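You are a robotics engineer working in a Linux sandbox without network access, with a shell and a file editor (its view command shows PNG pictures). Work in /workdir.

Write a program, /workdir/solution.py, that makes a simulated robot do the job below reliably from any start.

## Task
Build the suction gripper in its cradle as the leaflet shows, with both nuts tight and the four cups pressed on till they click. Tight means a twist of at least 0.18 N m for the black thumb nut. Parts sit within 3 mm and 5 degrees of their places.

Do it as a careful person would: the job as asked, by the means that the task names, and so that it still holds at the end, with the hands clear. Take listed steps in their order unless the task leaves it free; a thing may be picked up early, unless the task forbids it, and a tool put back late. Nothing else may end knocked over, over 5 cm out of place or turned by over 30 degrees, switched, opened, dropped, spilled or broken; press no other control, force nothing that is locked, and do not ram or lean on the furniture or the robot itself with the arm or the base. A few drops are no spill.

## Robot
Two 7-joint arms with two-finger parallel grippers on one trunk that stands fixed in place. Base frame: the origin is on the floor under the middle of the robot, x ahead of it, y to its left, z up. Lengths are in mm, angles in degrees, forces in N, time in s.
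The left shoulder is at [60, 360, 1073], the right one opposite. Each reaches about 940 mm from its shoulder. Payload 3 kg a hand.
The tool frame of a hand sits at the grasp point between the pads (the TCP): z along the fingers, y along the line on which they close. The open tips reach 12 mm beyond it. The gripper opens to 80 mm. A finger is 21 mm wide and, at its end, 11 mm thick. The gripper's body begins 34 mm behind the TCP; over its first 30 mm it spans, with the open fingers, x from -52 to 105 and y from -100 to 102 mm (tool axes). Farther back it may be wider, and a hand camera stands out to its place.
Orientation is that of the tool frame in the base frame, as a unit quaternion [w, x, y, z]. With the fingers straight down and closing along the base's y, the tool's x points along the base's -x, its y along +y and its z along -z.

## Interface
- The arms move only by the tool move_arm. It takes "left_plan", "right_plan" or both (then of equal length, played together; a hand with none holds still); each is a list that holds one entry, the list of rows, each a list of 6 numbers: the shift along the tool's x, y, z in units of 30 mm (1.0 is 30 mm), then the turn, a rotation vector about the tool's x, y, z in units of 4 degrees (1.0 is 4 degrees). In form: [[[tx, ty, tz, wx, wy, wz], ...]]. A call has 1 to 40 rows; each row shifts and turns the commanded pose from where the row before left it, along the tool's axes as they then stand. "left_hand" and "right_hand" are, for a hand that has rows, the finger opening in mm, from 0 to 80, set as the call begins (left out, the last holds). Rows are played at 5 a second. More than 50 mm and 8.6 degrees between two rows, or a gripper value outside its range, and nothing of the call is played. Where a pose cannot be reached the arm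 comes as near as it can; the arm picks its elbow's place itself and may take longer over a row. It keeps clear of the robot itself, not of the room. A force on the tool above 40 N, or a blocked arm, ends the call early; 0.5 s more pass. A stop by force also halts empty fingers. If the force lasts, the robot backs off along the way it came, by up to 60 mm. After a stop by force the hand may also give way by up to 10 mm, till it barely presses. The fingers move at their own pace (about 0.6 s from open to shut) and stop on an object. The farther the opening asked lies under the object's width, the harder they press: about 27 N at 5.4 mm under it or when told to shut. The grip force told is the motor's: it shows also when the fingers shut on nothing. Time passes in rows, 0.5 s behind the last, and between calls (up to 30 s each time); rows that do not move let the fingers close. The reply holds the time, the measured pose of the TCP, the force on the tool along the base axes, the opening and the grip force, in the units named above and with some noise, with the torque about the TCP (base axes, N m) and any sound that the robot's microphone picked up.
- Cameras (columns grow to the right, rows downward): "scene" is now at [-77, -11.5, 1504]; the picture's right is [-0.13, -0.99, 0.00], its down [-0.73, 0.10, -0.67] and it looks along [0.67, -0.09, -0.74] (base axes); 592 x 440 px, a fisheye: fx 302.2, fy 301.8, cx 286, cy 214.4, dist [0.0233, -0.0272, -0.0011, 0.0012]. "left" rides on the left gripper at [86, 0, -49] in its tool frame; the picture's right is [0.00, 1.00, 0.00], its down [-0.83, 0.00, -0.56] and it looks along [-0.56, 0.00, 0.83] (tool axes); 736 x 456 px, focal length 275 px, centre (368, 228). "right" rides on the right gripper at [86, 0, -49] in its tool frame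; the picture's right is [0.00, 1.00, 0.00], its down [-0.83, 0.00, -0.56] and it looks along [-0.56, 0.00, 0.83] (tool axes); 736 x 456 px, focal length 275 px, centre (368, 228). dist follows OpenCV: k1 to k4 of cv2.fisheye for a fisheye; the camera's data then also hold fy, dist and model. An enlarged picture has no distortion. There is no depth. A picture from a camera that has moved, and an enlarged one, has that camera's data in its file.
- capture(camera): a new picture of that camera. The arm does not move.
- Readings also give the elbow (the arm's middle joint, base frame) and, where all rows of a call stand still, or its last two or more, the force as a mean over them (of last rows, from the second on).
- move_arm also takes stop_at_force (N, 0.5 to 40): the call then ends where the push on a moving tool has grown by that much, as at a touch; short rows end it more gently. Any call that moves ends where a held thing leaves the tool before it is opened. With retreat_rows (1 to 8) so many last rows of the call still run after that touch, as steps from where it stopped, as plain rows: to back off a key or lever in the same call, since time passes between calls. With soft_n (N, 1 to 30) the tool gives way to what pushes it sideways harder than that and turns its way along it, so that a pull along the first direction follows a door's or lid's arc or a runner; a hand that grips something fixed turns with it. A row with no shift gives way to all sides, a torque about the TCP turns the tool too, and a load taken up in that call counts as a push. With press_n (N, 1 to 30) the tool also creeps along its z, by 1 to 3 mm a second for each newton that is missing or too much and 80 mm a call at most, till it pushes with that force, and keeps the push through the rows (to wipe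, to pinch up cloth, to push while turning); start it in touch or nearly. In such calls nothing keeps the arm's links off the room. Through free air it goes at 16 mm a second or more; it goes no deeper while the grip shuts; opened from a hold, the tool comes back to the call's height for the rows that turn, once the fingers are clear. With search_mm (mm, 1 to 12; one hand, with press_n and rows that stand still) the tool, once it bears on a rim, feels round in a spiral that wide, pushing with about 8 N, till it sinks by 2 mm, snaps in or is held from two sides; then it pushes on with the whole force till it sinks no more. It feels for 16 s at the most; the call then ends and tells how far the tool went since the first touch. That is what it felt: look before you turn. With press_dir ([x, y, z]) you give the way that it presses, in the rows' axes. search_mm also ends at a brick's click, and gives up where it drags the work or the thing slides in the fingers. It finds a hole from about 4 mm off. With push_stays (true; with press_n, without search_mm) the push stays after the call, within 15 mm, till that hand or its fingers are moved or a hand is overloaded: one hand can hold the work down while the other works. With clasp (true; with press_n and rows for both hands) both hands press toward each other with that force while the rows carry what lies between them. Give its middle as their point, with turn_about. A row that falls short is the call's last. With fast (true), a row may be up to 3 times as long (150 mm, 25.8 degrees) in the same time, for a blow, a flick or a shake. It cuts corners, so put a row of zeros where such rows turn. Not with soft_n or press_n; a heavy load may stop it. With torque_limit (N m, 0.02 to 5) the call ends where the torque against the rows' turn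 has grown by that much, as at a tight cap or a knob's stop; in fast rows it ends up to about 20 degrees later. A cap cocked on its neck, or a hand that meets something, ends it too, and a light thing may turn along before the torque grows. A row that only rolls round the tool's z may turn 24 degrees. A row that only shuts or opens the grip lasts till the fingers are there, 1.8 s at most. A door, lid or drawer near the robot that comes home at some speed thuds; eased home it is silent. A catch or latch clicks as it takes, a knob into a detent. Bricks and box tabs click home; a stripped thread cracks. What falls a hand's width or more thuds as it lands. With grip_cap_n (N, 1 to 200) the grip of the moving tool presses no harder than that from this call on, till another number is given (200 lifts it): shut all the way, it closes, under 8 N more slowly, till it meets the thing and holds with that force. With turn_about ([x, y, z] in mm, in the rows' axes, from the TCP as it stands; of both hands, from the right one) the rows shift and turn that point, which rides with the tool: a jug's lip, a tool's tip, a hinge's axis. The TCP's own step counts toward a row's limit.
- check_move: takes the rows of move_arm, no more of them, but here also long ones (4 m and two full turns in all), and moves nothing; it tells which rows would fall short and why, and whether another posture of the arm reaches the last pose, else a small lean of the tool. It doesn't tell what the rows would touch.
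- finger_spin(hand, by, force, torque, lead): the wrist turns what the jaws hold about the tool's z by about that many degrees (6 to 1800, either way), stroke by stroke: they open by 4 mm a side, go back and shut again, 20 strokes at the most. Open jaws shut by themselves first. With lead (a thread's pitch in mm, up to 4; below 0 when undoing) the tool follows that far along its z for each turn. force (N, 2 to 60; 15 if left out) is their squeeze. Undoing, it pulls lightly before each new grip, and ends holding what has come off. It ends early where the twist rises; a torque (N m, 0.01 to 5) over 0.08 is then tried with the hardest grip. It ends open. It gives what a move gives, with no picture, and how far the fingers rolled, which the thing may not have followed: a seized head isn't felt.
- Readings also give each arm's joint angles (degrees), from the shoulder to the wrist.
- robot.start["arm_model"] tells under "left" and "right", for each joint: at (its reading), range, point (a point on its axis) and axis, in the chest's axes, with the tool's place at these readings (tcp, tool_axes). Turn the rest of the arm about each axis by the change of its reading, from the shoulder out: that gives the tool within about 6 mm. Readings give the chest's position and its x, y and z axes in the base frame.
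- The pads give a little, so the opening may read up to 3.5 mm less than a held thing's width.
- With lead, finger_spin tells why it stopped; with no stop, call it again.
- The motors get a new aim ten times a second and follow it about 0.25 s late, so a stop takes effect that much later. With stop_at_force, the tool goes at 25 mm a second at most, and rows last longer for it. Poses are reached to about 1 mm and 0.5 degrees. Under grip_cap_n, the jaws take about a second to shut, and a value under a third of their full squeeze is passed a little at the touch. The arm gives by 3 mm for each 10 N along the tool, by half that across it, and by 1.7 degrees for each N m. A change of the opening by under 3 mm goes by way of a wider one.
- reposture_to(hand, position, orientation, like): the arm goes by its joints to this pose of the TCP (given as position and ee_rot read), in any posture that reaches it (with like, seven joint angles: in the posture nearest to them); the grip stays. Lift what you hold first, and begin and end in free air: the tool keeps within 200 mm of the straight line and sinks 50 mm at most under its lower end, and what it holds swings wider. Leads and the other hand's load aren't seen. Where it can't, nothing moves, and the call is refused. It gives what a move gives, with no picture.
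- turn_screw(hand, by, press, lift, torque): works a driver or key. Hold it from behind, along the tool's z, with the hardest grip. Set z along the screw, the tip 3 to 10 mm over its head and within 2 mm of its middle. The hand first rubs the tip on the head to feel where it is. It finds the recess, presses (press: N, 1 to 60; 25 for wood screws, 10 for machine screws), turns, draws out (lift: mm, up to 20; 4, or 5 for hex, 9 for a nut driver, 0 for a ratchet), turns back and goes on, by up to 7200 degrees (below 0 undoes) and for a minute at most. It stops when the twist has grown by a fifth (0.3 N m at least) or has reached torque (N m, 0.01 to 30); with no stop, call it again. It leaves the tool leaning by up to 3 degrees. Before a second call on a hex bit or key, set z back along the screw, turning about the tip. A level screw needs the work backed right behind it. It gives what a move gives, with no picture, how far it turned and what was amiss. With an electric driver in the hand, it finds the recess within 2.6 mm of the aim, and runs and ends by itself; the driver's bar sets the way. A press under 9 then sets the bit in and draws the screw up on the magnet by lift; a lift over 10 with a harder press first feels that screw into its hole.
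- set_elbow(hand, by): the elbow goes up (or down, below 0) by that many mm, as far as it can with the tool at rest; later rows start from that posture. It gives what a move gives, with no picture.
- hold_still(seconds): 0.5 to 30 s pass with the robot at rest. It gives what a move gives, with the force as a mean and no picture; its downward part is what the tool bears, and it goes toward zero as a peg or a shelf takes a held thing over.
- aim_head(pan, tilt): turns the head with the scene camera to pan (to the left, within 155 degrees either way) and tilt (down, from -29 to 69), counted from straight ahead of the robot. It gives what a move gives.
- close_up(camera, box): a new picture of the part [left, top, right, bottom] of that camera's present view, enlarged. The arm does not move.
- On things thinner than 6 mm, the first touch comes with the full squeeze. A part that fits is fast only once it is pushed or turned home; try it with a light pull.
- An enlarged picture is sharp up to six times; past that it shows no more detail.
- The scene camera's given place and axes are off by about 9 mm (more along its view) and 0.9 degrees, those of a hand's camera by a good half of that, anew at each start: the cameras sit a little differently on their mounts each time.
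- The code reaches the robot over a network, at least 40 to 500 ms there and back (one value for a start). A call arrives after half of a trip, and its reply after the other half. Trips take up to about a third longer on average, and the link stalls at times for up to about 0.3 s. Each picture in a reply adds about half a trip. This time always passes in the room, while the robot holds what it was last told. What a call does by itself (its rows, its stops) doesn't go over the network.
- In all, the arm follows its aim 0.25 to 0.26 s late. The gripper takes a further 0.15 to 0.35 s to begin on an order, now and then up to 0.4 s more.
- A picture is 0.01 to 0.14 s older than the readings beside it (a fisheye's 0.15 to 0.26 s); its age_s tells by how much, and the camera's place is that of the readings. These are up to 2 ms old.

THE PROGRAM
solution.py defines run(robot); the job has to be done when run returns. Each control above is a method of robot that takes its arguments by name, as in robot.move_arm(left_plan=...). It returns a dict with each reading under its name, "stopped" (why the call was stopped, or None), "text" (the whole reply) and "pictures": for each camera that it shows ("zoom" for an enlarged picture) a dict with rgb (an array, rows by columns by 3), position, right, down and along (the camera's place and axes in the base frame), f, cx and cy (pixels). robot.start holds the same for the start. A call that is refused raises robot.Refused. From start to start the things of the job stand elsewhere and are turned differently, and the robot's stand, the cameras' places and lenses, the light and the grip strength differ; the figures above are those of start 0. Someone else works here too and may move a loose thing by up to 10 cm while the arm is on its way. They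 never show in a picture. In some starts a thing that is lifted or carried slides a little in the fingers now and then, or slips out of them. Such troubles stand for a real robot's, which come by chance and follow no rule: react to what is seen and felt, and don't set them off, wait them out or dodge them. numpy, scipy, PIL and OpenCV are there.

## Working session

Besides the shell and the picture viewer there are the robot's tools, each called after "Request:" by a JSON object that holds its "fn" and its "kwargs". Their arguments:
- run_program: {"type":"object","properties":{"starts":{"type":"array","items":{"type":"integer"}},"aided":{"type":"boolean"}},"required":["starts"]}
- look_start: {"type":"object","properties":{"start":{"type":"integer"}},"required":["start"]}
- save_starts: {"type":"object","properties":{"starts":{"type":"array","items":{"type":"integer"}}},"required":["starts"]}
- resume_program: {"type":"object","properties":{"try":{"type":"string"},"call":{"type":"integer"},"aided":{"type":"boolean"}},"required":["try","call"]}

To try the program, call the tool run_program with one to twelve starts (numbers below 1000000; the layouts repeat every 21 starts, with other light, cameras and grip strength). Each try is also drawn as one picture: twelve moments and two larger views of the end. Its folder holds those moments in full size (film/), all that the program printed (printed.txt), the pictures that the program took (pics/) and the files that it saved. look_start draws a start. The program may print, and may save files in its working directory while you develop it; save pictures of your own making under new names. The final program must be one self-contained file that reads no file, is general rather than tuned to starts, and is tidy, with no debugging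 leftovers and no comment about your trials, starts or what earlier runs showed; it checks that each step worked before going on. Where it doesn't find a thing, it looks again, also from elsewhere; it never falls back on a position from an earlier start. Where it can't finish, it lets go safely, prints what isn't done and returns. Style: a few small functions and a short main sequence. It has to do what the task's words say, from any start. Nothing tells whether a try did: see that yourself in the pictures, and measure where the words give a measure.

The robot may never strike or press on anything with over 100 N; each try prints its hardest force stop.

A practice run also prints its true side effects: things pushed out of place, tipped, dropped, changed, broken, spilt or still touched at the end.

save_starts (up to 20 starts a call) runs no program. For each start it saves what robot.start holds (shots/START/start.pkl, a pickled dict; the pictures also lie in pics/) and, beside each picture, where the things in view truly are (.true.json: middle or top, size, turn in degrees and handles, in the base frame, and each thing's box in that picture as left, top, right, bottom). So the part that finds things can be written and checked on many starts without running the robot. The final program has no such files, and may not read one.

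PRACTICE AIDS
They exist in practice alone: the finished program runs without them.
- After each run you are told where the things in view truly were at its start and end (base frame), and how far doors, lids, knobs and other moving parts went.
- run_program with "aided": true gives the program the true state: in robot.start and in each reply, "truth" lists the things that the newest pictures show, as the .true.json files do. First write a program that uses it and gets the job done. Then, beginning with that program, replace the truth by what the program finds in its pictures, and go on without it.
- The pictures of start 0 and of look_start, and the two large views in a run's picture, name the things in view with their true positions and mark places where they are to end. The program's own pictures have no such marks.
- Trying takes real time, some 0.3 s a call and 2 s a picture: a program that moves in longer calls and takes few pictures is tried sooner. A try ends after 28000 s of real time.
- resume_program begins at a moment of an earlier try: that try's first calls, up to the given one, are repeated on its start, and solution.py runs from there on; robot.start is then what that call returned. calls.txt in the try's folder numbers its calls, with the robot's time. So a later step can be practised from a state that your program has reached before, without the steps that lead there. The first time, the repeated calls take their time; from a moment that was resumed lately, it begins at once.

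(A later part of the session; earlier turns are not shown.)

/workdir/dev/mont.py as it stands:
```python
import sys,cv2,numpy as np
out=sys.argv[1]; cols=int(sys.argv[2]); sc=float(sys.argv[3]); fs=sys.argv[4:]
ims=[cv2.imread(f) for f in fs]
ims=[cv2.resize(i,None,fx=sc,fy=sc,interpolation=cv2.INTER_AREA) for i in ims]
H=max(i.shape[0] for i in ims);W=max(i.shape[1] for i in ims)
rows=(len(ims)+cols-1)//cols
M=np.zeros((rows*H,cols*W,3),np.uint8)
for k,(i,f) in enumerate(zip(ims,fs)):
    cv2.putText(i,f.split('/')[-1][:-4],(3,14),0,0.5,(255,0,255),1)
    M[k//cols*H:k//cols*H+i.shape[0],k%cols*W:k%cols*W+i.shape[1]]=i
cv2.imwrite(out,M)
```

Request:
{"fn": "run_program", "kwargs": {"starts": [144,145,146,147,148,149,150,151,152,153,154,155]}}

```text
start 144: the program ran to its end; ended at 1610 s after 416 calls; force stops 0; side effects: none; picture: runs/034_start144/film.png
truly, at the start (base frame, mm): cup bar middle [730.0, 424.0, 760.0], turned 24.0 degrees; white sleeve middle [863.0, 205.0, 749.0], turned -85.0 degrees; white sleeve middle [595.0, 211.0, 749.0], turned -141.0 degrees; cup bar middle [680.0, -158.0, 760.0], turned 140.0 degrees; white sleeve middle [621.0, 158.0, 749.0], turned 105.0 degrees; white sleeve middle [754.0, 234.0, 749.0], turned -91.0 degrees; black thumb nut middle [588.0, 86.0, 748.0], turned 90.0 degrees; orange suction cup middle [742.0, -200.0, 756.0], turned 127.0 degrees; orange suction cup middle [844.0, -92.0, 756.0], turned -62.0 degrees; black thumb nut middle [699.0, -265.0, 748.0], turned 88.0 degrees; orange suction cup middle [631.0, -313.0, 756.0], turned 151.0 degrees; orange suction cup middle [921.0, -287.0, 756.0], turned 134.0 degrees; gripper beam middle [749.0, 47.0, 775.0], turned -90.0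 degrees
truly, at the end (base frame, mm): cup bar middle [750.0, 125.0, 804.0], turned 89.0 degrees; white sleeve middle [810.0, -30.0, 805.0], turned -56.0 degrees; white sleeve middle [690.0, 127.0, 805.0], turned -141.0 degrees; cup bar middle [749.0, -30.0, 804.0], turned 90.0 degrees; white sleeve middle [689.0, -30.0, 805.0], turned 89.0 degrees; white sleeve middle [810.0, 125.0, 805.0], turned -62.0 degrees; black thumb nut middle [750.0, 125.0, 804.0], turned 34.0 degrees; orange suction cup middle [690.0, 126.0, 830.0], turned 171.0 degrees; orange suction cup middle [689.0, -30.0, 830.0], turned -4.0 degrees; black thumb nut middle [748.0, -31.0, 804.0], turned 79.0 degrees; orange suction cup middle [810.0, 124.0, 830.0], turned -134.0 degrees; orange suction cup middle [809.0, -30.0, 830.0], turned 148.0 degrees
The suction gripper is built.

start 145: the program ran to its end; ended at 1789 s after 432 calls; force stops 0; side effects: none; picture: runs/034_start145/film.png
truly, at the start (base frame, mm): cup bar middle [790.0, 277.0, 760.0], turned 94.0 degrees; white sleeve middle [620.0, 340.0, 749.0], turned -76.0 degrees; white sleeve middle [700.0, 364.0, 749.0], turned -29.0 degrees; cup bar middle [642.0, -329.0, 760.0], turned -112.0 degrees; white sleeve middle [697.0, 424.0, 749.0], turned -42.0 degrees; white sleeve middle [594.0, 286.0, 749.0], turned 151.0 degrees; black thumb nut middle [651.0, 248.0, 748.0], turned -30.0 degrees; orange suction cup middle [789.0, -32.0, 764.0], turned 42.0 degrees; orange suction cup middle [564.0, -50.0, 756.0], turned -116.0 degrees; black thumb nut middle [584.0, -222.0, 748.0], turned 180.0 degrees; orange suction cup middle [612.0, -4.0, 756.0], turned -85.0 degrees; orange suction cup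 middle [901.0, -120.0, 756.0], turned -83.0 degrees; gripper beam middle [714.0, 83.0, 775.0], turned -90.0 degrees
truly, at the end (base frame, mm): cup bar middle [714.0, 160.0, 804.0], turned 90.0 degrees; white sleeve middle [654.0, 4.0, 805.0], turned -108.0 degrees; white sleeve middle [774.0, 160.0, 805.0], turned -37.0 degrees; cup bar middle [715.0, 4.0, 804.0], turned -90.0 degrees; white sleeve middle [774.0, 5.0, 805.0], turned -71.0 degrees; white sleeve middle [654.0, 160.0, 805.0], turned 156.0 degrees; black thumb nut middle [714.0, 160.0, 804.0], turned -52.0 degrees; orange suction cup middle [775.0, 4.0, 830.0], turned 57.0 degrees; orange suction cup middle [654.0, 160.0, 830.0], turned -56.0 degrees; black thumb nut middle [714.0, 4.0, 804.0], turned 170.0 degrees; orange suction cup middle [655.0, 4.0, 830.0], turned -40.0 degrees; orange suction cup middle [774.0, 160.0, 830.0], turned -113.0 degrees
The suction gripper is built.

start 146: the program ran to its end; ended at 1650 s after 420 calls; force stops 0; side effects: none; picture: runs/034_start146/film.png
truly, at the start (base frame, mm): cup bar middle [629.0, 149.0, 760.0], turned -107.0 degrees; white sleeve middle [575.0, -157.0, 749.0], turned 144.0 degrees; white sleeve middle [772.0, 354.0, 749.0], turned -55.0 degrees; cup bar middle [868.0, -228.0, 760.0], turned 41.0 degrees; white sleeve middle [570.0, -35.0, 749.0], turned 168.0 degrees; white sleeve middle [811.0, 116.0, 749.0], turned 168.0 degrees; black thumb nut middle [600.0, 273.0, 748.0], turned 20.0 degrees; orange suction cup middle [564.0, -343.0, 756.0], turned 74.0 degrees; orange suction cup middle [782.0, -473.0, 756.0], turned -26.0 degrees; black thumb nut middle [552.0, 12.0, 748.0], turned -2.0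 degrees; orange suction cup middle [685.0, -257.0, 756.0], turned 28.0 degrees; orange suction cup middle [680.0, -420.0, 756.0], turned 27.0 degrees; gripper beam middle [714.0, -59.0, 775.0], turned -90.0 degrees
truly, at the end (base frame, mm): cup bar middle [714.0, 20.0, 804.0], turned -91.0 degrees; white sleeve middle [654.0, -134.0, 805.0], turned 160.0 degrees; white sleeve middle [774.0, 19.0, 805.0], turned -86.0 degrees; cup bar middle [714.0, -136.0, 804.0], turned 89.0 degrees; white sleeve middle [654.0, 21.0, 805.0], turned 169.0 degrees; white sleeve middle [774.0, -137.0, 805.0], turned 128.0 degrees; black thumb nut middle [714.0, -136.0, 804.0], turned -41.0 degrees; orange suction cup middle [774.0, -137.0, 830.0], turned 90.0 degrees; orange suction cup middle [774.0, 19.0, 830.0], turned -12.0 degrees; black thumb nut middle [714.0, 20.0, 804.0], turned -59.0 degrees; orange suction cup middle [654.0, -135.0, 830.0], turned 28.0 degrees; orange suction cup middle [654.0, 21.0, 830.0], turned 58.0 degrees
The suction gripper is built.

start 147: the program ran to its end; ended at 1645 s after 405 calls; force stops 0; side effects: none; picture: runs/034_start147/film.png
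truly, at the start (base frame, mm): cup bar middle [674.0, 289.0, 760.0], turned -48.0 degrees; white sleeve middle [596.0, 99.0, 749.0], turned -114.0 degrees; white sleeve middle [561.0, -239.0, 749.0], turned -101.0 degrees; cup bar middle [660.0, -579.0, 760.0], turned 169.0 degrees; white sleeve middle [844.0, -15.0, 749.0], turned -55.0 degrees; white sleeve middle [563.0, 14.0, 749.0], turned 140.0 degrees; black thumb nut middle [698.0, 34.0, 748.0], turned 146.0 degrees; orange suction cup middle [891.0, -334.0, 756.0], turned 157.0 degrees; orange suction cup middle [624.0, -388.0, 756.0], turned 30.0 degrees; black thumb nut middle [673.0, -308.0, 748.0], turned -85.0 degrees; orange suction cup middle [601.0, -481.0, 756.0], turned -65.0 degrees; orange suction cup middle [709.0, -336.0, 753.0], turned 9.0 degrees
truly, at the end (base frame, mm): cup bar middle [713.0, -51.0, 804.0], turned 90.0 degrees; white sleeve middle [775.0, -206.0, 805.0], turned -143.0 degrees; white sleeve middle [655.0, -208.0, 805.0], turned -100.0 degrees; cup bar middle [714.0, -207.0, 804.0], turned 91.0 degrees; white sleeve middle [773.0, -51.0, 805.0], turned -39.0 degrees; white sleeve middle [653.0, -52.0, 805.0], turned 139.0 degrees; black thumb nut middle [713.0, -51.0, 804.0], turned 123.0 degrees; orange suction cup middle [773.0, -51.0, 830.0], turned -141.0 degrees; orange suction cup middle [774.0, -206.0, 830.0], turned 46.0 degrees; black thumb nut middle [714.0, -207.0, 804.0], turned -107.0 degrees; orange suction cup middle [653.0, -51.0, 830.0], turned -20.0 degrees; orange suction cup middle [654.0, -208.0, 830.0], turned 91.0 degrees
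The suction gripper is built.

start 148: the program ran to its end; ended at 1906 s after 465 calls; force stops 0; side effects: none; picture: runs/034_start148/film.png
truly, at the start (base frame, mm): cup bar middle [654.0, 284.0, 760.0], turned -33.0 degrees; white sleeve middle [756.0, 232.0, 749.0], turned -132.0 degrees; white sleeve middle [789.0, 335.0, 757.0], turned 117.0 degrees; cup bar middle [680.0, -96.0, 760.0], turned -89.0 degrees; white sleeve middle [599.0, 34.0, 749.0], turned 48.0 degrees; white sleeve middle [633.0, 437.0, 749.0], turned 156.0 degrees; black thumb nut middle [612.0, 333.0, 748.0], turned -168.0 degrees; orange suction cup middle [875.0, -304.0, 756.0], turned 3.0 degrees; orange suction cup middle [885.0, -171.0, 756.0], turned -5.0 degrees; black thumb nut middle [623.0, -230.0, 748.0], turned -65.0 degrees; orange suction cup middle [702.0, -305.0, 756.0], turned -87.0 degrees; orange suction cup middle [855.0, -89.0, 756.0], turned -85.0 degrees; gripper beam middle [714.0, 83.0, 775.0], turned -90.0 degrees
truly, at the end (base frame, mm): cup bar middle [713.0, 161.0, 804.0], turned 91.0 degrees; white sleeve middle [774.0, 5.0, 805.0], turned -117.0 degrees; white sleeve middle [773.0, 162.0, 805.0], turned -82.0 degrees; cup bar middle [714.0, 5.0, 804.0], turned 89.0 degrees; white sleeve middle [654.0, 6.0, 805.0], turned -27.0 degrees; white sleeve middle [653.0, 160.0, 805.0], turned 81.0 degrees; black thumb nut middle [713.0, 161.0, 804.0], turned 155.0 degrees; orange suction cup middle [774.0, 4.0, 830.0], turned 48.0 degrees; orange suction cup middle [773.0, 162.0, 830.0], turned 85.0 degrees; black thumb nut middle [714.0, 5.0, 804.0], turned -81.0 degrees; orange suction cup middle [654.0, 6.0, 830.0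], turned -56.0 degrees; orange suction cup middle [653.0, 160.0, 830.0], turned -25.0 degrees
Trying again: the sleeve has left the fingers.
The suction gripper is built.

start 149: the program ran to its end; ended at 1744 s after 447 calls; force stops 0; side effects: none; picture: runs/034_start149/film.png
truly, at the start (base frame, mm): cup bar middle [643.0, 253.0, 760.0], turned -147.0 degrees; white sleeve middle [599.0, 43.0, 749.0], turned 121.0 degrees; white sleeve middle [785.0, 205.0, 757.0], turned -133.0 degrees; cup bar middle [649.0, -239.0, 760.0], turned -83.0 degrees; white sleeve middle [600.0, 194.0, 749.0], turned -91.0 degrees; white sleeve middle [828.0, 194.0, 757.0], turned 147.0 degrees; black thumb nut middle [620.0, 87.0, 748.0], turned -55.0 degrees; orange suction cup middle [561.0, -366.0, 756.0], turned 87.0 degrees; orange suction cup middle [561.0, -111.0, 756.0], turned -90.0 degrees; black thumb nut middle [718.0, -465.0, 748.0], turned 86.0 degrees; orange suction cup middle [842.0, -229.0, 756.0], turned -161.0 degrees; orange suction cup middle [675.0, -405.0, 756.0], turned 78.0 degrees; gripper beam middle [714.0, -59.0, 775.0], turned -90.0 degrees
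truly, at the end (base frame, mm): cup bar middle [715.0, 20.0, 804.0], turned -91.0 degrees; white sleeve middle [774.0, -136.0, 805.0], turned 179.0 degrees; white sleeve middle [774.0, 19.0, 805.0], turned -146.0 degrees; cup bar middle [713.0, -136.0, 804.0], turned -90.0 degrees; white sleeve middle [655.0, 21.0, 805.0], turned -90.0 degrees; white sleeve middle [653.0, -135.0, 805.0], turned 146.0 degrees; black thumb nut middle [714.0, 20.0, 804.0], turned -79.0 degrees; orange suction cup middle [655.0, 21.0, 830.0], turned 116.0 degrees; orange suction cup middle [653.0, -135.0, 830.0], turned -124.0 degrees; black thumb nut middle [713.0, -136.0, 804.0], turned 93.0 degrees; orange suction cup middle [775.0, 19.0, 830.0], turned 169.0 degrees; orange suction cup middle [773.0, -136.0, 830.0], turned 93.0 degrees
Trying again: the cup bar has been moved.
Trying again: the cup bar has slid too far in the fingers.
Trying again: the sleeve has left the fingers.
The suction gripper is built.

start 150: the program ran to its end; ended at 1869 s after 442 calls; force stops 0; side effects: none; picture: runs/034_start150/film.png
truly, at the start (base frame, mm): cup bar middle [885.0, 334.0, 760.0], turned 170.0 degrees; white sleeve middle [587.0, 262.0, 749.0], turned -13.0 degrees; white sleeve middle [609.0, 152.0, 749.0], turned -53.0 degrees; cup bar middle [674.0, -163.0, 760.0], turned -85.0 degrees; white sleeve middle [655.0, 335.0, 749.0], turned 35.0 degrees; white sleeve middle [605.0, 93.0, 747.0], turned -86.0 degrees; black thumb nut middle [813.0, 156.0, 748.0], turned 20.0 degrees; orange suction cup middle [549.0, -228.0, 756.0], turned -177.0 degrees; orange suction cup middle [560.0, -18.0, 756.0], turned -123.0 degrees; black thumb nut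 middle [620.0, -256.0, 748.0], turned -123.0 degrees; orange suction cup middle [729.0, -280.0, 764.0], turned -51.0 degrees; orange suction cup middle [903.0, -218.0, 756.0], turned -37.0 degrees; gripper beam middle [714.0, 12.0, 775.0], turned -90.0 degrees
truly, at the end (base frame, mm): cup bar middle [714.0, 89.0, 804.0], turned 90.0 degrees; white sleeve middle [774.0, 89.0, 805.0], turned -13.0 degrees; white sleeve middle [654.0, 89.0, 805.0], turned -97.0 degrees; cup bar middle [713.0, -66.0, 804.0], turned -90.0 degrees; white sleeve middle [773.0, -67.0, 805.0], turned 35.0 degrees; white sleeve middle [653.0, -66.0, 805.0], turned -52.0 degrees; black thumb nut middle [714.0, 90.0, 804.0], turned 25.0 degrees; orange suction cup middle [654.0, 90.0, 830.0], turned -162.0 degrees; orange suction cup middle [653.0, -66.0, 830.0], turned -123.0 degrees; black thumb nut middle [713.0, -66.0, 804.0], turned -135.0 degrees; orange suction cup middle [773.0, -67.0, 830.0], turned -37.0 degrees; orange suction cup middle [774.0, 89.0, 830.0], turned 96.0 degrees
Trying again: the cup has been moved.
The suction gripper is built.

start 151: the program ran to its end; ended at 1613 s after 410 calls; force stops 0; side effects: none; picture: runs/034_start151/film.png
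truly, at the start (base frame, mm): cup bar middle [645.0, 263.0, 760.0], turned 51.0 degrees; white sleeve middle [781.0, 249.0, 757.0], turned -33.0 degrees; white sleeve middle [828.0, 123.0, 749.0], turned -93.0 degrees; cup bar middle [647.0, -177.0, 760.0], turned -97.0 degrees; white sleeve middle [559.0, 269.0, 749.0], turned -131.0 degrees; white sleeve middle [709.0, 369.0, 749.0], turned -103.0 degrees; black thumb nut middle [646.0, 163.0, 748.0], turned 5.0 degrees; orange suction cup middle [860.0, -152.0, 756.0], turned -53.0 degrees; orange suction cup middle [580.0, -60.0, 756.0], turned 158.0 degrees; black thumb nut middle [793.0, -382.0, 748.0], turned 105.0 degrees; orange suction cup middle [740.0, -247.0, 764.0], turned -72.0 degrees; orange suction cup middle [653.0, -360.0, 756.0], turned -1.0 degrees; gripper beam middle [714.0, 12.0, 775.0], turned -90.0 degrees
truly, at the end (base frame, mm): cup bar middle [715.0, 90.0, 804.0], turned 89.0 degrees; white sleeve middle [775.0, 90.0, 805.0], turned -109.0 degrees; white sleeve middle [774.0, -67.0, 805.0], turned -66.0 degrees; cup bar middle [714.0, -66.0, 804.0], turned -90.0 degrees; white sleeve middle [655.0, 91.0, 805.0], turned -145.0 degrees; white sleeve middle [654.0, -65.0, 805.0], turned -134.0 degrees; black thumb nut middle [714.0, 90.0, 804.0], turned -22.0 degrees; orange suction cup middle [775.0, 89.0, 830.0], turned 7.0 degrees; orange suction cup middle [654.0, -66.0, 830.0], turned 113.0 degrees; black thumb nut middle [713.0, -66.0, 804.0], turned 108.0 degrees; orange suction cup middle [774.0, -66.0, 830.0], turned -58.0 degrees; orange suction cup middle [655.0, 91.0, 830.0], turned 29.0 degrees
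Trying again: the sleeve has left the fingers.
Trying again: the cup bar has been moved.
The suction gripper is built.

start 152: the program ran to its end; ended at 1774 s after 458 calls; force stops 0; side effects: none; picture: runs/034_start152/film.png
truly, at the start (base frame, mm): cup bar middle [657.0, 191.0, 760.0], turned -112.0 degrees; white sleeve middle [903.0, 151.0, 749.0], turned 5.0 degrees; white sleeve middle [764.0, 128.0, 749.0], turned 57.0 degrees; cup bar middle [631.0, -182.0, 760.0], turned -162.0 degrees; white sleeve middle [612.0, -48.0, 749.0], turned -132.0 degrees; white sleeve middle [847.0, 343.0, 749.0], turned -110.0 degrees; black thumb nut middle [639.0, 345.0, 748.0], turned 103.0 degrees; orange suction cup middle [753.0, -227.0, 756.0], turned 92.0 degrees; orange suction cup middle [926.0, -397.0, 756.0], turned -138.0 degrees; black thumb nut middle [691.0, -437.0, 748.0], turned 27.0 degrees; orange suction cup middle [895.0, -197.0, 756.0], turned 89.0 degrees; orange suction cup middle [705.0, -363.0, 756.0], turned 133.0 degrees; gripper beam middle [749.0, -23.0, 775.0], turned -90.0 degrees
truly, at the end (base frame, mm): cup bar middle [749.0, 55.0, 804.0], turned -91.0 degrees; white sleeve middle [689.0, -101.0, 805.0], turned 144.0 degrees; white sleeve middle [809.0, 53.0, 805.0], turned 117.0 degrees; cup bar middle [749.0, -102.0, 804.0], turned 90.0 degrees; white sleeve middle [689.0, 55.0, 805.0], turned -133.0 degrees; white sleeve middle [809.0, -103.0, 805.0], turned -174.0 degrees; black thumb nut middle [750.0, 54.0, 804.0], turned 46.0 degrees; orange suction cup middle [689.0, -102.0, 830.0], turned 76.0 degrees; orange suction cup middle [809.0, 54.0, 830.0], turned -117.0 degrees; black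 thumb nut middle [748.0, -102.0, 804.0], turned 14.0 degrees; orange suction cup middle [689.0, 55.0, 830.0], turned 151.0 degrees; orange suction cup middle [809.0, -102.0, 830.0], turned 148.0 degrees
Trying again: the cup has left the fingers.
Trying again: the sleeve has been moved.
Trying again: the hand met something beside the sleeve.
The suction gripper is built.

start 153: the program ran to its end; ended at 1776 s after 434 calls; force stops 0; side effects: none; picture: runs/034_start153/film.png
truly, at the start (base frame, mm): cup bar middle [663.0, 247.0, 760.0], turned 45.0 degrees; white sleeve middle [847.0, 167.0, 747.0], turned -63.0 degrees; white sleeve middle [612.0, 225.0, 749.0], turned -86.0 degrees; cup bar middle [666.0, -143.0, 760.0], turned -99.0 degrees; white sleeve middle [677.0, 146.0, 757.0], turned 157.0 degrees; white sleeve middle [762.0, 406.0, 749.0], turned -35.0 degrees; black thumb nut middle [610.0, -53.0, 748.0], turned 125.0 degrees; orange suction cup middle [757.0, -378.0, 756.0], turned -177.0 degrees; orange suction cup middle [819.0, -224.0, 764.0], turned 93.0 degrees; black thumb nut middle [631.0, 184.0, 748.0], turned -44.0 degrees; orange suction cup middle [650.0, -264.0, 756.0], turned -121.0 degrees; orange suction cup middle [663.0, -346.0, 756.0], turned 68.0 degrees; gripper beam middle [749.0, 47.0, 775.0], turned -90.0 degrees
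truly, at the end (base frame, mm): cup bar middle [749.0, 126.0, 804.0], turned 90.0 degrees; white sleeve middle [809.0, -31.0, 805.0], turned 127.0 degrees; white sleeve middle [689.0, 126.0, 805.0], turned -100.0 degrees; cup bar middle [749.0, -30.0, 804.0], turned -91.0 degrees; white sleeve middle [809.0, 126.0, 805.0], turned 155.0 degrees; white sleeve middle [690.0, -29.0, 805.0], turned -68.0 degrees; black thumb nut middle [749.0, -30.0, 804.0], turned 127.0 degrees; orange suction cup middle [809.0, 126.0, 830.0], turned -133.0 degrees; orange suction cup middle [689.0, -29.0, 830.0], turned 108.0 degrees; black thumb nut middle [749.0, 126.0, 804.0], turned -71.0 degrees; orange suction cup middle [689.0, 126.0, 830.0], turned -105.0 degrees; orange suction cup middle [809.0, -31.0, 830.0], turned 53.0 degrees
The suction gripper is built.

start 154: the program ran to its end; ended at 1725 s after 448 calls; force stops 0; side effects: none; picture: runs/034_start154/film.png
truly, at the start (base frame, mm): cup bar middle [677.0, 146.0, 760.0], turned 169.0 degrees; white sleeve middle [827.0, 235.0, 749.0], turned 94.0 degrees; white sleeve middle [827.0, 43.0, 749.0], turned 124.0 degrees; cup bar middle [684.0, -304.0, 760.0], turned -90.0 degrees; white sleeve middle [563.0, -93.0, 749.0], turned -71.0 degrees; white sleeve middle [875.0, 71.0, 749.0], turned -78.0 degrees; black thumb nut middle [744.0, 32.0, 748.0], turned 77.0 degrees; orange suction cup middle [623.0, -493.0, 756.0], turned -33.0 degrees; orange suction cup middle [834.0, -258.0, 756.0], turned -35.0 degrees; black thumb nut middle [650.0, -412.0, 748.0], turned 127.0 degrees; orange suction cup middle [921.0, -493.0, 756.0], turned -93.0 degrees; orange suction cup middle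 [860.0, -410.0, 753.0], turned 87.0 degrees; gripper beam middle [714.0, -129.0, 775.0], turned -90.0 degrees
truly, at the end (base frame, mm): cup bar middle [713.0, -52.0, 804.0], turned -91.0 degrees; white sleeve middle [773.0, -52.0, 805.0], turned 110.0 degrees; white sleeve middle [774.0, -207.0, 805.0], turned 81.0 degrees; cup bar middle [714.0, -207.0, 804.0], turned 90.0 degrees; white sleeve middle [654.0, -51.0, 805.0], turned -55.0 degrees; white sleeve middle [655.0, -208.0, 805.0], turned 22.0 degrees; black thumb nut middle [713.0, -52.0, 804.0], turned 52.0 degrees; orange suction cup middle [774.0, -207.0, 830.0], turned -80.0 degrees; orange suction cup middle [773.0, -53.0, 830.0], turned -27.0 degrees; orange suction cup middle [653.0, -51.0, 830.0], turned 140.0 degrees
The suction gripper is built.

start 155: the program ran to its end; ended at 1631 s after 393 calls; force stops 0; side effects: none; picture: runs/034_start155/film.png
truly, at the start (base frame, mm): cup bar middle [621.0, 141.0, 760.0], turned 140.0 degrees; white sleeve middle [615.0, 44.0, 749.0], turned 31.0 degrees; white sleeve middle [848.0, 317.0, 749.0], turned 128.0 degrees; cup bar middle [623.0, -246.0, 760.0], turned -109.0 degrees; white sleeve middle [724.0, 108.0, 749.0], turned -158.0 degrees; white sleeve middle [571.0, 173.0, 749.0], turned 83.0 degrees; black thumb nut middle [641.0, 275.0, 748.0], turned 82.0 degrees; orange suction cup middle [602.0, -401.0, 756.0], turned -20.0 degrees; orange suction cup middle [816.0, -213.0, 756.0], turned 88.0 degrees; black thumb nut middle [919.0, -389.0, 748.0], turned 13.0 degrees; orange suction cup middle [743.0, -440.0, 756.0], turned -98.0 degrees; orange suction cup middle [878.0, -257.0, 756.0], turned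 -35.0 degrees; gripper beam middle [714.0, -59.0, 775.0], turned -90.0 degrees
truly, at the end (base frame, mm): cup bar middle [713.0, 19.0, 804.0], turned 90.0 degrees; white sleeve middle [775.0, -137.0, 805.0], turned -44.0 degrees; white sleeve middle [773.0, 19.0, 805.0], turned 97.0 degrees; cup bar middle [714.0, -137.0, 804.0], turned -90.0 degrees; white sleeve middle [653.0, 19.0, 805.0], turned -157.0 degrees; white sleeve middle [655.0, -137.0, 805.0], turned 53.0 degrees; black thumb nut middle [713.0, 19.0, 804.0], turned 39.0 degrees; orange suction cup middle [654.0, -138.0, 830.0], turned -5.0 degrees; orange suction cup middle [774.0, -137.0, 830.0], turned 57.0 degrees; black thumb nut middle [714.0, -137.0, 804.0], turned 39.0 degrees; orange suction cup middle [653.0, 19.0, 830.0], turned -69.0 degrees; orange suction cup middle [773.0, 19.0, 830.0], turned 10.0 degrees
The suction gripper is built.
```

View /workdir/runs/034_start154/film.png

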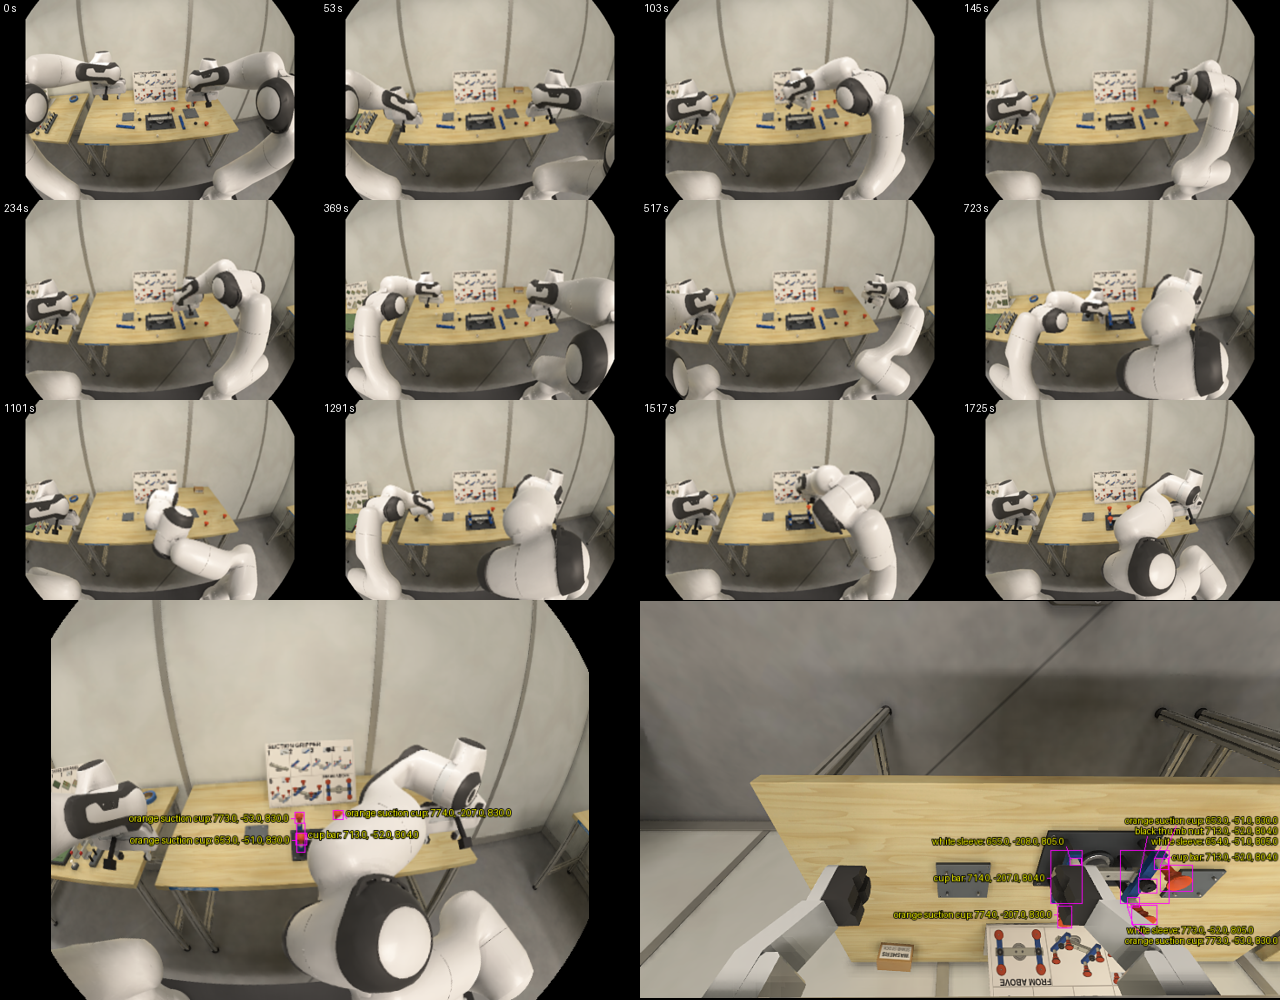

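```bash
cd /workdir; ls runs/034_start154 runs/034_start154/film; head -c 1500 runs/034_start154/calls.txt; echo; for d in runs/034_start*; do echo $d $(grep -c -i snap $d/calls.txt) $(grep -c finger_spin $d/calls.txt); done; grep finger_spin runs/034_start154/calls.txt | cut -c1-400
```

```text
runs/034_start154:
calls.txt
film
film.png
pics
printed.txt
solution.py

runs/034_start154/film:
00_0s.png
01_53s.png
02_103s.png
03_145s.png
04_234s.png
05_369s.png
06_517s.png
07_723s.png
08_1101s.png
09_1291s.png
10_1517s.png
11_1725s.png
1 3.0 s move_arm
2 5.8 s move_arm
3 5.9 s close_up
4 9.9 s move_arm
5 10.0 s close_up
6 14.5 s move_arm
7 14.5 s close_up
8 19.4 s move_arm
9 19.5 s close_up
10 23.8 s move_arm
11 23.8 s close_up
12 34.8 s move_arm
13 34.8 s close_up
14 44.3 s move_arm
15 44.4 s close_up
16 52.9 s move_arm
17 52.9 s close_up
18 59.8 s move_arm
19 59.8 s close_up
20 64.1 s move_arm
21 64.2 s close_up
22 72.4 s move_arm
23 72.5 s close_up
24 79.4 s move_arm
25 79.4 s close_up
26 85.4 s move_arm
27 85.4 s close_up
28 89.3 s move_arm
29 89.4 s close_up
30 94.3 s move_arm
31 98.6 s move_arm
32 98.7 s close_up
33 103.1 s move_arm
34 103.2 s close_up
35 107.8 s move_arm
36 107.8 s close_up
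37 112.8 s move_arm
38 112.9 s close_up
39 117.3 s move_arm
40 117.4 s close_up
41 127.9 s move_arm
42 127.9 s close_up
43 135.4 s move_arm
44 135.5 s close_up
45 141.8 s move_arm
46 141.8 s close_up
47 144.9 s move_arm
48 145.0 s close_up
49 148.7 s move_arm
50 148.8 s close_up
51 152.1 s move_arm
52 152.2 s close_up
53 155.6 s move_arm
54 155.6 s close_up
55 159.0 s move_arm
56 159.1 s close_up
57 163.1 s move_arm
58 163.1 s close_up
59 166.8 s move_arm
60 166.9 s close_up
61 173.5 s move_arm
62 173.6 s close_up
63 183.5 s move_arm
64 183.6 s close_up
65 190.2 s move_arm
66 190.2 s close_up
67 199.5 s move_arm
68 199.5 s close_up
69 206.1 s move_arm
70 206.2 s close_up
71 218.1 s move_arm
72 218.1 s close_up
73 224.8 s move_arm
74 224.8 s close_up
75 234.4 s move_arm
76 234.5 s close_up
77 241.1 s move_arm
78 24
runs/034_start144 0 6
runs/034_start145 0 6
runs/034_start146 0 6
runs/034_start147 0 6
runs/034_start148 0 6
runs/034_start149 0 6
runs/034_start150 0 6
runs/034_start151 0 6
runs/034_start152 0 6
runs/034_start153 0 6
runs/034_start154 0 6
runs/034_start155 0 6
223 804.0 s finger_spin
224 867.0 s finger_spin
225 910.8 s finger_spin
249 1037.0 s finger_spin
250 1101.4 s finger_spin
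251 1136.5 s finger_spin
```

```bash
cd /workdir; ls runs/034_start154/pics | grep png | tail -12; tail -25 runs/034_start154/calls.txt; cat runs/034_start154/printed.txt; sed -n '/^def run/,$p' solution.py; grep -n "^def \|^class " solution.py | tail -50
```

```text
454_zoom.png
456_zoom.png
458_zoom.png
467_zoom.png
475_zoom.png
477_zoom.png
479_zoom.png
481_zoom.png
483_zoom.png
491_zoom.png
499_zoom.png
501_zoom.png
424 1647.2 s close_up
425 1651.4 s move_arm
426 1651.5 s close_up
427 1657.4 s move_arm
428 1657.5 s close_up
429 1664.3 s move_arm
430 1664.4 s close_up
431 1665.9 s move_arm
432 1668.5 s move_arm
433 1670.0 s move_arm
434 1679.1 s move_arm
435 1687.7 s move_arm
436 1695.3 s move_arm
437 1695.3 s close_up
438 1698.5 s move_arm
439 1699.8 s move_arm
440 1702.5 s move_arm
441 1704.7 s move_arm
442 1706.3 s move_arm
443 1708.3 s move_arm
444 1713.4 s move_arm
445 1713.5 s close_up
446 1720.2 s move_arm
447 1720.2 s close_up
448 1725.5 s move_arm
The suction gripper is built.
def run(robot):
    bench = Bench()
    hands = [Hand(robot, bench, name) for name in ("left", "right")]
    try:
        for hand in hands:
            if not any(attempt(get_ready, hands, hand) for _ in range(3)):
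                raise GaveUp(f"the {hand.name} hand could not find its bearings")
        for kind in KINDS:
            mount_all(hands, kind)
        print("The suction gripper is built.")
    except GaveUp as trouble:
        rest = ", ".join(f"{bench.to_do(kind)} x {kind.name}" for kind in KINDS if bench.to_do(kind))
        print(f"Not finished: {trouble}. Not yet mounted: {rest}.")
    for hand in hands:
        withdraw(hand)
908:def straight_holds(hand, part, ground, touch=0):
915:def holds(hand, part, ground):
927:def onto_seat(hand, hold, seat, ground):
934:def onto_spot(hand, hold, spot, ground, touch=0):
957:def direct_plans(hands, part, seats, ground):
969:def bare_spots(hand, near, ground):
977:def can_be_righted(hand, part, spot, ground):
983:def relay_plan(hands, part, seats):
1006:def strokes(hand, part, ground):
1021:def rake_plans(hands, part):
1035:def awkward(hands, part):
1042:def blockers(hands, part):
1049:def best_plan(hands, kind, seats):
1066:def get_bearings(hand):
1080:def scan(hand, target, around=0):
1093:def survey(hand, around=0):
1100:def close_view(hand, kind, middle, around):
1104:def in_depth(part, view):
1110:def settled(kind, where):
1120:def measure(hand, kind, views, foot, half, tilts, play):
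1129:def locate(hand, part):
1147:def search_build(hand, kind):
1160:def check_unmoved(hand, part):
1169:def measure_load(hand):
1184:def on_pin(hand, kind, seat):
1194:def measure_seat(hand, kind, seat):
1205:def grasp(hand, part, hold):
1219:def let_go(hand):
1227:def set_down(hand, spots):
1241:def sweep(hand, stroke):
1253:def press(hand, force, **options):
1258:def peck(hand, tool):
1265:def thread_holds(hand):
1275:def start_nut(hand, tool):
1283:def slide_on(hand, tool):
1300:def put_on(hand, seat):
1316:def tighten(hand):
1326:def fasten(hand):
1340:def recover(hand):
1356:def attempt(step, hands, *arguments):
1370:def use(hand, hands):
1379:def get_ready(hands, hand):
1386:def take_stock(hands):
1401:def choose(hands, kind, seats):
1416:def push_home(hand, part):
1427:def mount(plan):
1446:def next_move(hands, kind, seats):
1464:def mount_all(hands, kind):
1474:def withdraw(hand):
1484:def run(robot):
```

```bash
cd /workdir; sed -n 1180,1482p solution.py; python3 dev/mont.py /tmp/m154.png 3 0.7 runs/034_start154/pics/{467,475,477,479,481,483,491,499,501}_zoom.png
```

```text
    if score < max(slid, 0.48):
        raise Failed(f"the {kind.name} has slid too far in the fingers")


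def on_pin(hand, kind, seat):
    """The part that sits at or above a seat, or None."""
    views = [close_view(hand, kind, seat.apply(kind.middle), around) for around in (150, 0)]
    guesses = [seat @ pose(x, y, z, yaw) for z in np.arange(0, kind.pin.height, 1.5)
               for x, y in ((0, 0), (-1.5, 0), (1.5, 0), (0, -1.5), (0, 1.5))
               for yaw in ((0, -1.7, 1.7) if kind is BAR else (0,))]
    score, where = best_fit(kind, guesses, views, np.diag([2, 2, 2, 1, 1, 2.0]))
    return Part(kind, where, score) if score > 0.45 else None


def measure_seat(hand, kind, seat):
    """A seat's pose, from its pin: the beam has some play in the cradle, and so has a bar between its ribs."""
    seat, tip = hand.cradle @ pose(*seat), kind.pin.height * UP
    views = [close_view(hand, kind.pin, seat.apply(kind.pin.middle), around) for around in (0, 130)]
    guesses = [seat @ pose(x, y, 0) for x, y in product((0, -1.5, 1.5, -3, 3), repeat=2)]
    score, where = best_fit(kind.pin, guesses, views, np.diag([2, 2, 0.5, 0.1, 0.1, 0.1]))
    return Pose(np.r_[where.apply(tip)[:2], seat.p[2]], seat.R) if score > 0.4 else seat


# ---------------------------------------------------------------- handling

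def grasp(hand, part, hold):
    """Come down around the part and shut the fingers on it."""
    hand.travel(hold.tool.raised(50), opening=hold.opening)
    check_unmoved(hand, part)
    hand.move(hold.tool.raised(38), step=8)
    if hand.feel(hold.tool, 5, 5) and hand.pose.p[2] > hold.tool.p[2] + 3:
        hand.bench.bumps.append(hold.tool)
        raise Failed(f"the hand met something beside the {part.kind.name}")
    short = hold.tool.inverse().apply(hand.pose.p) * (1, 0, 1)
    hand.load = hold._replace(held=Pose(hold.held.p - short, hold.held.R))
    hand.bench.forget(part)
    hand.play([STILL] * 2, opening=0, goal=hand.aim)


def let_go(hand):
    """Open the fingers a little, if they press, and rise clear."""
    hand.load = None
    if hand.reading("finger_force") > 3:
        hand.play([STILL] * 2, opening=min(hand.reading("opening") + GAP, OPEN), goal=hand.aim)
    hand.move(hand.pose.raised(45), step=10)


def set_down(hand, spots):
    """Stand the held part on the first of these spots that will do, if need be with the fingertips touching first."""
    kind, ground = hand.load.kind, hand.bench.ground()
    for touch, spot in product((0, 5, 12), spots):
        effort, target = onto_spot(hand, hand.load, spot, ground, touch)
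        if effort < np.inf:
            hand.travel((target @ hand.load.held.inverse()).raised(20))
            hand.feel((target @ hand.load.held.inverse()).raised(-3), 2, 3)
            let_go(hand)
            hand.bench.loose.append(Part(kind, kind.released(target)))
            return
    raise Failed(f"there is no place to put the {kind.name} down")


def sweep(hand, stroke):
    """Lower the held bar behind a far part and draw it along."""
    tools, part = stroke.bars @ hand.load.held.inverse(), stroke.part
    hand.travel(tools.pick(0).raised(40))
    hand.feel(tools.pick(0), 5, 3)
    hand.feel(tools.pick(-1), 4, 6)
    shift = (hand.pose.p - tools.p[1]) * (1, 1, 0)
    hand.bench.forget(part)
    hand.bench.loose.append(Part(part.kind, Pose(part.pose.p + shift, part.pose.R)))
    hand.move(hand.pose.raised(40), step=8)


def press(hand, force, **options):
    """Push straight down, whichever way the tool leans."""
    hand.play([STILL] * 8, press_n=force, press_dir=(-hand.pose.R[2]).tolist(), **options)


def peck(hand, tool):
    """Feel down toward the tool's pose from just above the pin; returns how far the tool stays from there."""
    hand.move(tool.raised(hand.load.kind.pin.height + 3), step=3)
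    hand.feel(tool.raised(-2), 1.5, 4)
    return hand.pose.p - tool.p


def thread_holds(hand):
    """Turn the nut a little on the tip of its stud and try it with a light pull."""
    hand.play([[0, 0, 0, 0, 0, 5.0]] * 2 + [STILL], press_n=2)
    started = hand.aim
    hand.move(started.raised(4), step=1.5)
    rise, pull = hand.pose.p[2] - started.p[2], -hand.reading("contact_force")[2]
    hand.move(started, step=1.5)
    return rise < 0.8 + pull


def start_nut(hand, tool):
    """Set the nut on the tip of its stud, anew if the arm has strayed; returns whether its thread has caught."""
    if tilt(-tool.R[:, 2]) > 3 or np.linalg.norm(hand.load.held.p[:2]) > 2:
        return False
    return any(np.hypot(x, y) < 0.9 and gap < NUT.pin.height + 2 and thread_holds(hand)
               for x, y, gap in (peck(hand, tool) for _ in range(4)))


def slide_on(hand, tool):
    """Slide the held part down its pin, a little to the side where it bears on the tip; returns whether it went on.

    A bar is not pushed, for the loose beam would tip under it.
    """
    kind = hand.load.kind
    for aside, heading in [(0, 0)] * 2 + list(product((1.2, 2.4), (0, 180, 90, 270))):
        gap = peck(hand, Pose(tool.p + aside * turn("z", heading)[:, 0], tool.R))[2]
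        if gap > kind.pin.height + 2:
            return False
        if gap > 4 and kind is not BAR:
            hand.feel(hand.pose.raised(-gap - 2), 1.5, 10)
        if hand.pose.p[2] - tool.p[2] < kind.pin.height - 4:
            return True
    return False


def put_on(hand, seat):
    """Carry the held part to its seat and put it over the pin."""
    kind = hand.load.kind
    for _ in range(2):
        effort, target = onto_seat(hand, hand.load, seat, hand.bench.ground())
        if effort == np.inf:
            break
        hand.travel((target @ hand.load.held.inverse()).raised(kind.pin.height + 17))
        measure_load(hand)
        tool = target @ hand.load.held.inverse()
        hand.move(tool.raised(kind.pin.height + 8), step=3)
        if (start_nut if kind is NUT else slide_on)(hand, tool):
            return
    raise Failed(f"the {kind.name} did not go onto its pin")


def tighten(hand):
    """Run the nut in the fingers down its stud; returns whether it came tight."""
    hand.load = None
    for torque in (0.28, 0.28, 0.24, 0.22):
        stopped = hand.call(hand.robot.finger_spin, hand=hand.name, by=1200, force=15, torque=torque, lead=1.0)
        if stopped and "torque asked for" in stopped:
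            return True
    return False


def fasten(hand):
    """Make the held part fast on its pin and let go; returns whether that was felt or heard."""
    kind, fast = hand.load.kind, True
    if kind is NUT:
        fast = tighten(hand)
    elif kind is CUP:
        for force in (12, 25):
            if force == 12 or not hand.clicked:
                press(hand, force)
        fast = hand.clicked
    let_go(hand)
    return fast


def recover(hand):
    """After a mishap: put down what is still held, or else get clear and see what lies around."""
    for _ in range(3):
        place = hand.pose.p
        try:
            if hand.load:
                return set_down(hand, bare_spots(hand, place, hand.bench.ground()))
            let_go(hand)
            for around in (0, 150) if hand.cradle else ():
                scan(hand, place, around)
            return
        except Failed as trouble:
            print(f"Trying again: {trouble}.")
    raise GaveUp(f"the {hand.name} hand can't get free")


def attempt(step, hands, *arguments):
    """Try a step and get over any mishap in it; returns what the step does, or None."""
    try:
        return step(hands, *arguments)
    except Failed as trouble:
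        print(f"Trying again: {trouble}.")
    for hand in hands:
        if hand.busy:
            recover(hand)
    return None


# ---------------------------------------------------------------- the job

def use(hand, hands):
    """Get the other arm out of the way."""
    for other in hands:
        if other is not hand:
            other.park()
    hand.clicked = False
    return hand


def get_ready(hands, hand):
    """Calibrate a hand's camera and survey its half of the bench; returns True."""
    get_bearings(use(hand, hands))
    survey(hand)
    return True


def take_stock(hands):
    """Measure the parts that were only glimpsed, and the likeliest doubtful ones as long as some are missing."""
    bench = hands[0].bench
    for _ in range(24):
        vague = [part for part in bench.loose
                 if part.score < Part.MEASURED and (part.score >= Part.SURE or bench.missing(part.kind))]
        if not vague:
            break
        part = max(vague, key=lambda part: (min(part.score, Part.SURE), -part.middle[1]))
        hand = use(min(hands, key=lambda hand: np.linalg.norm(hand.shoulder - part.middle)), hands)
        if not locate(hand, part) and part.score >= Part.SURE:
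            scan(hand, part.middle, 75)
    bench.loose = [part for part in bench.loose if part.score == Part.MEASURED]


def choose(hands, kind, seats):
    """The next thing to do for this kind of part; the bench is searched again if there is nothing."""
    bench = hands[0].bench
    for around in (None, 50, 150, 100):
        if around:
            bench.loose = [part for part in bench.loose if part.kind is not kind]
            for hand in hands:
                survey(use(hand, hands), around)
        take_stock(hands)
        plan = best_plan(hands, kind, seats)
        if plan:
            return plan
    raise GaveUp(f"no {kind.name} was found within reach")


def push_home(hand, part):
    """Take hold of a part that sits loose or high on its pin and make it fast."""
    hold = easiest(straight_holds(hand, part, hand.bench.ground(), touch=6))
    if not hold:
        raise Failed(f"the {part.kind.name} can't be taken on its pin")
    grasp(hand, part, hold)
    if part.kind is not NUT:
        press(hand, 15, search_mm=2)
    return fasten(hand)


def mount(plan):
    """Bring the planned part to its seat and make it fast; returns it as it is seen there, or None."""
    hand, kind, fast = plan.hand, plan.part.kind, False
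    seat = measure_seat(hand, kind, plan.seat)
    grasp(hand, plan.part, plan.hold)
    try:
        put_on(hand, seat)
        fast = fasten(hand)
    except Failed as trouble:
        print(f"Trying again: {trouble}.")
        recover(hand)
    for tries_left in (2, 1, 0):
        part = on_pin(hand, kind, seat)
        if not part or (fast or kind in (BAR, SLEEVE)) and part.pose.p[2] < seat.p[2] + 2:
            return part
        fast = tries_left and push_home(hand, part)
    raise GaveUp(f"a {kind.name} is on its pin but not fast")


def next_move(hands, kind, seats):
    """Mount a part of that kind on one of the free seats, or make ready for that by moving some part."""
    plan = choose(hands, kind, seats)
    hand, part = use(plan.hand, hands), plan.part
    if plan.stroke:
        grasp(hand, part, plan.hold)
        sweep(hand, plan.stroke)
        set_down(hand, bare_spots(hand, part.middle, hand.bench.ground()))
    elif not plan.seat:
        grasp(hand, part, plan.hold)
        set_down(hand, [plan.spot])
    elif part := mount(plan):
        hand.bench.mounted.append(part)
        seats.remove(plan.seat)
    elif hand.bench.missing(kind):
        search_build(hand, kind)


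def mount_all(hands, kind):
    """One step of the leaflet: all the parts of a kind."""
    seats = list(kind.seats)
    for _ in range(40):
        attempt(next_move, hands, kind, seats)
        if not seats:
            return
    raise GaveUp(f"a {kind.name} could not be mounted")


def withdraw(hand):
    """Put down what the hand still holds and take the arm away."""
    try:
        if hand.load:
            recover(hand)
        hand.park()
    except (Failed, GaveUp) as trouble:
        print(f"The {hand.name} arm is not clear: {trouble}.")
```

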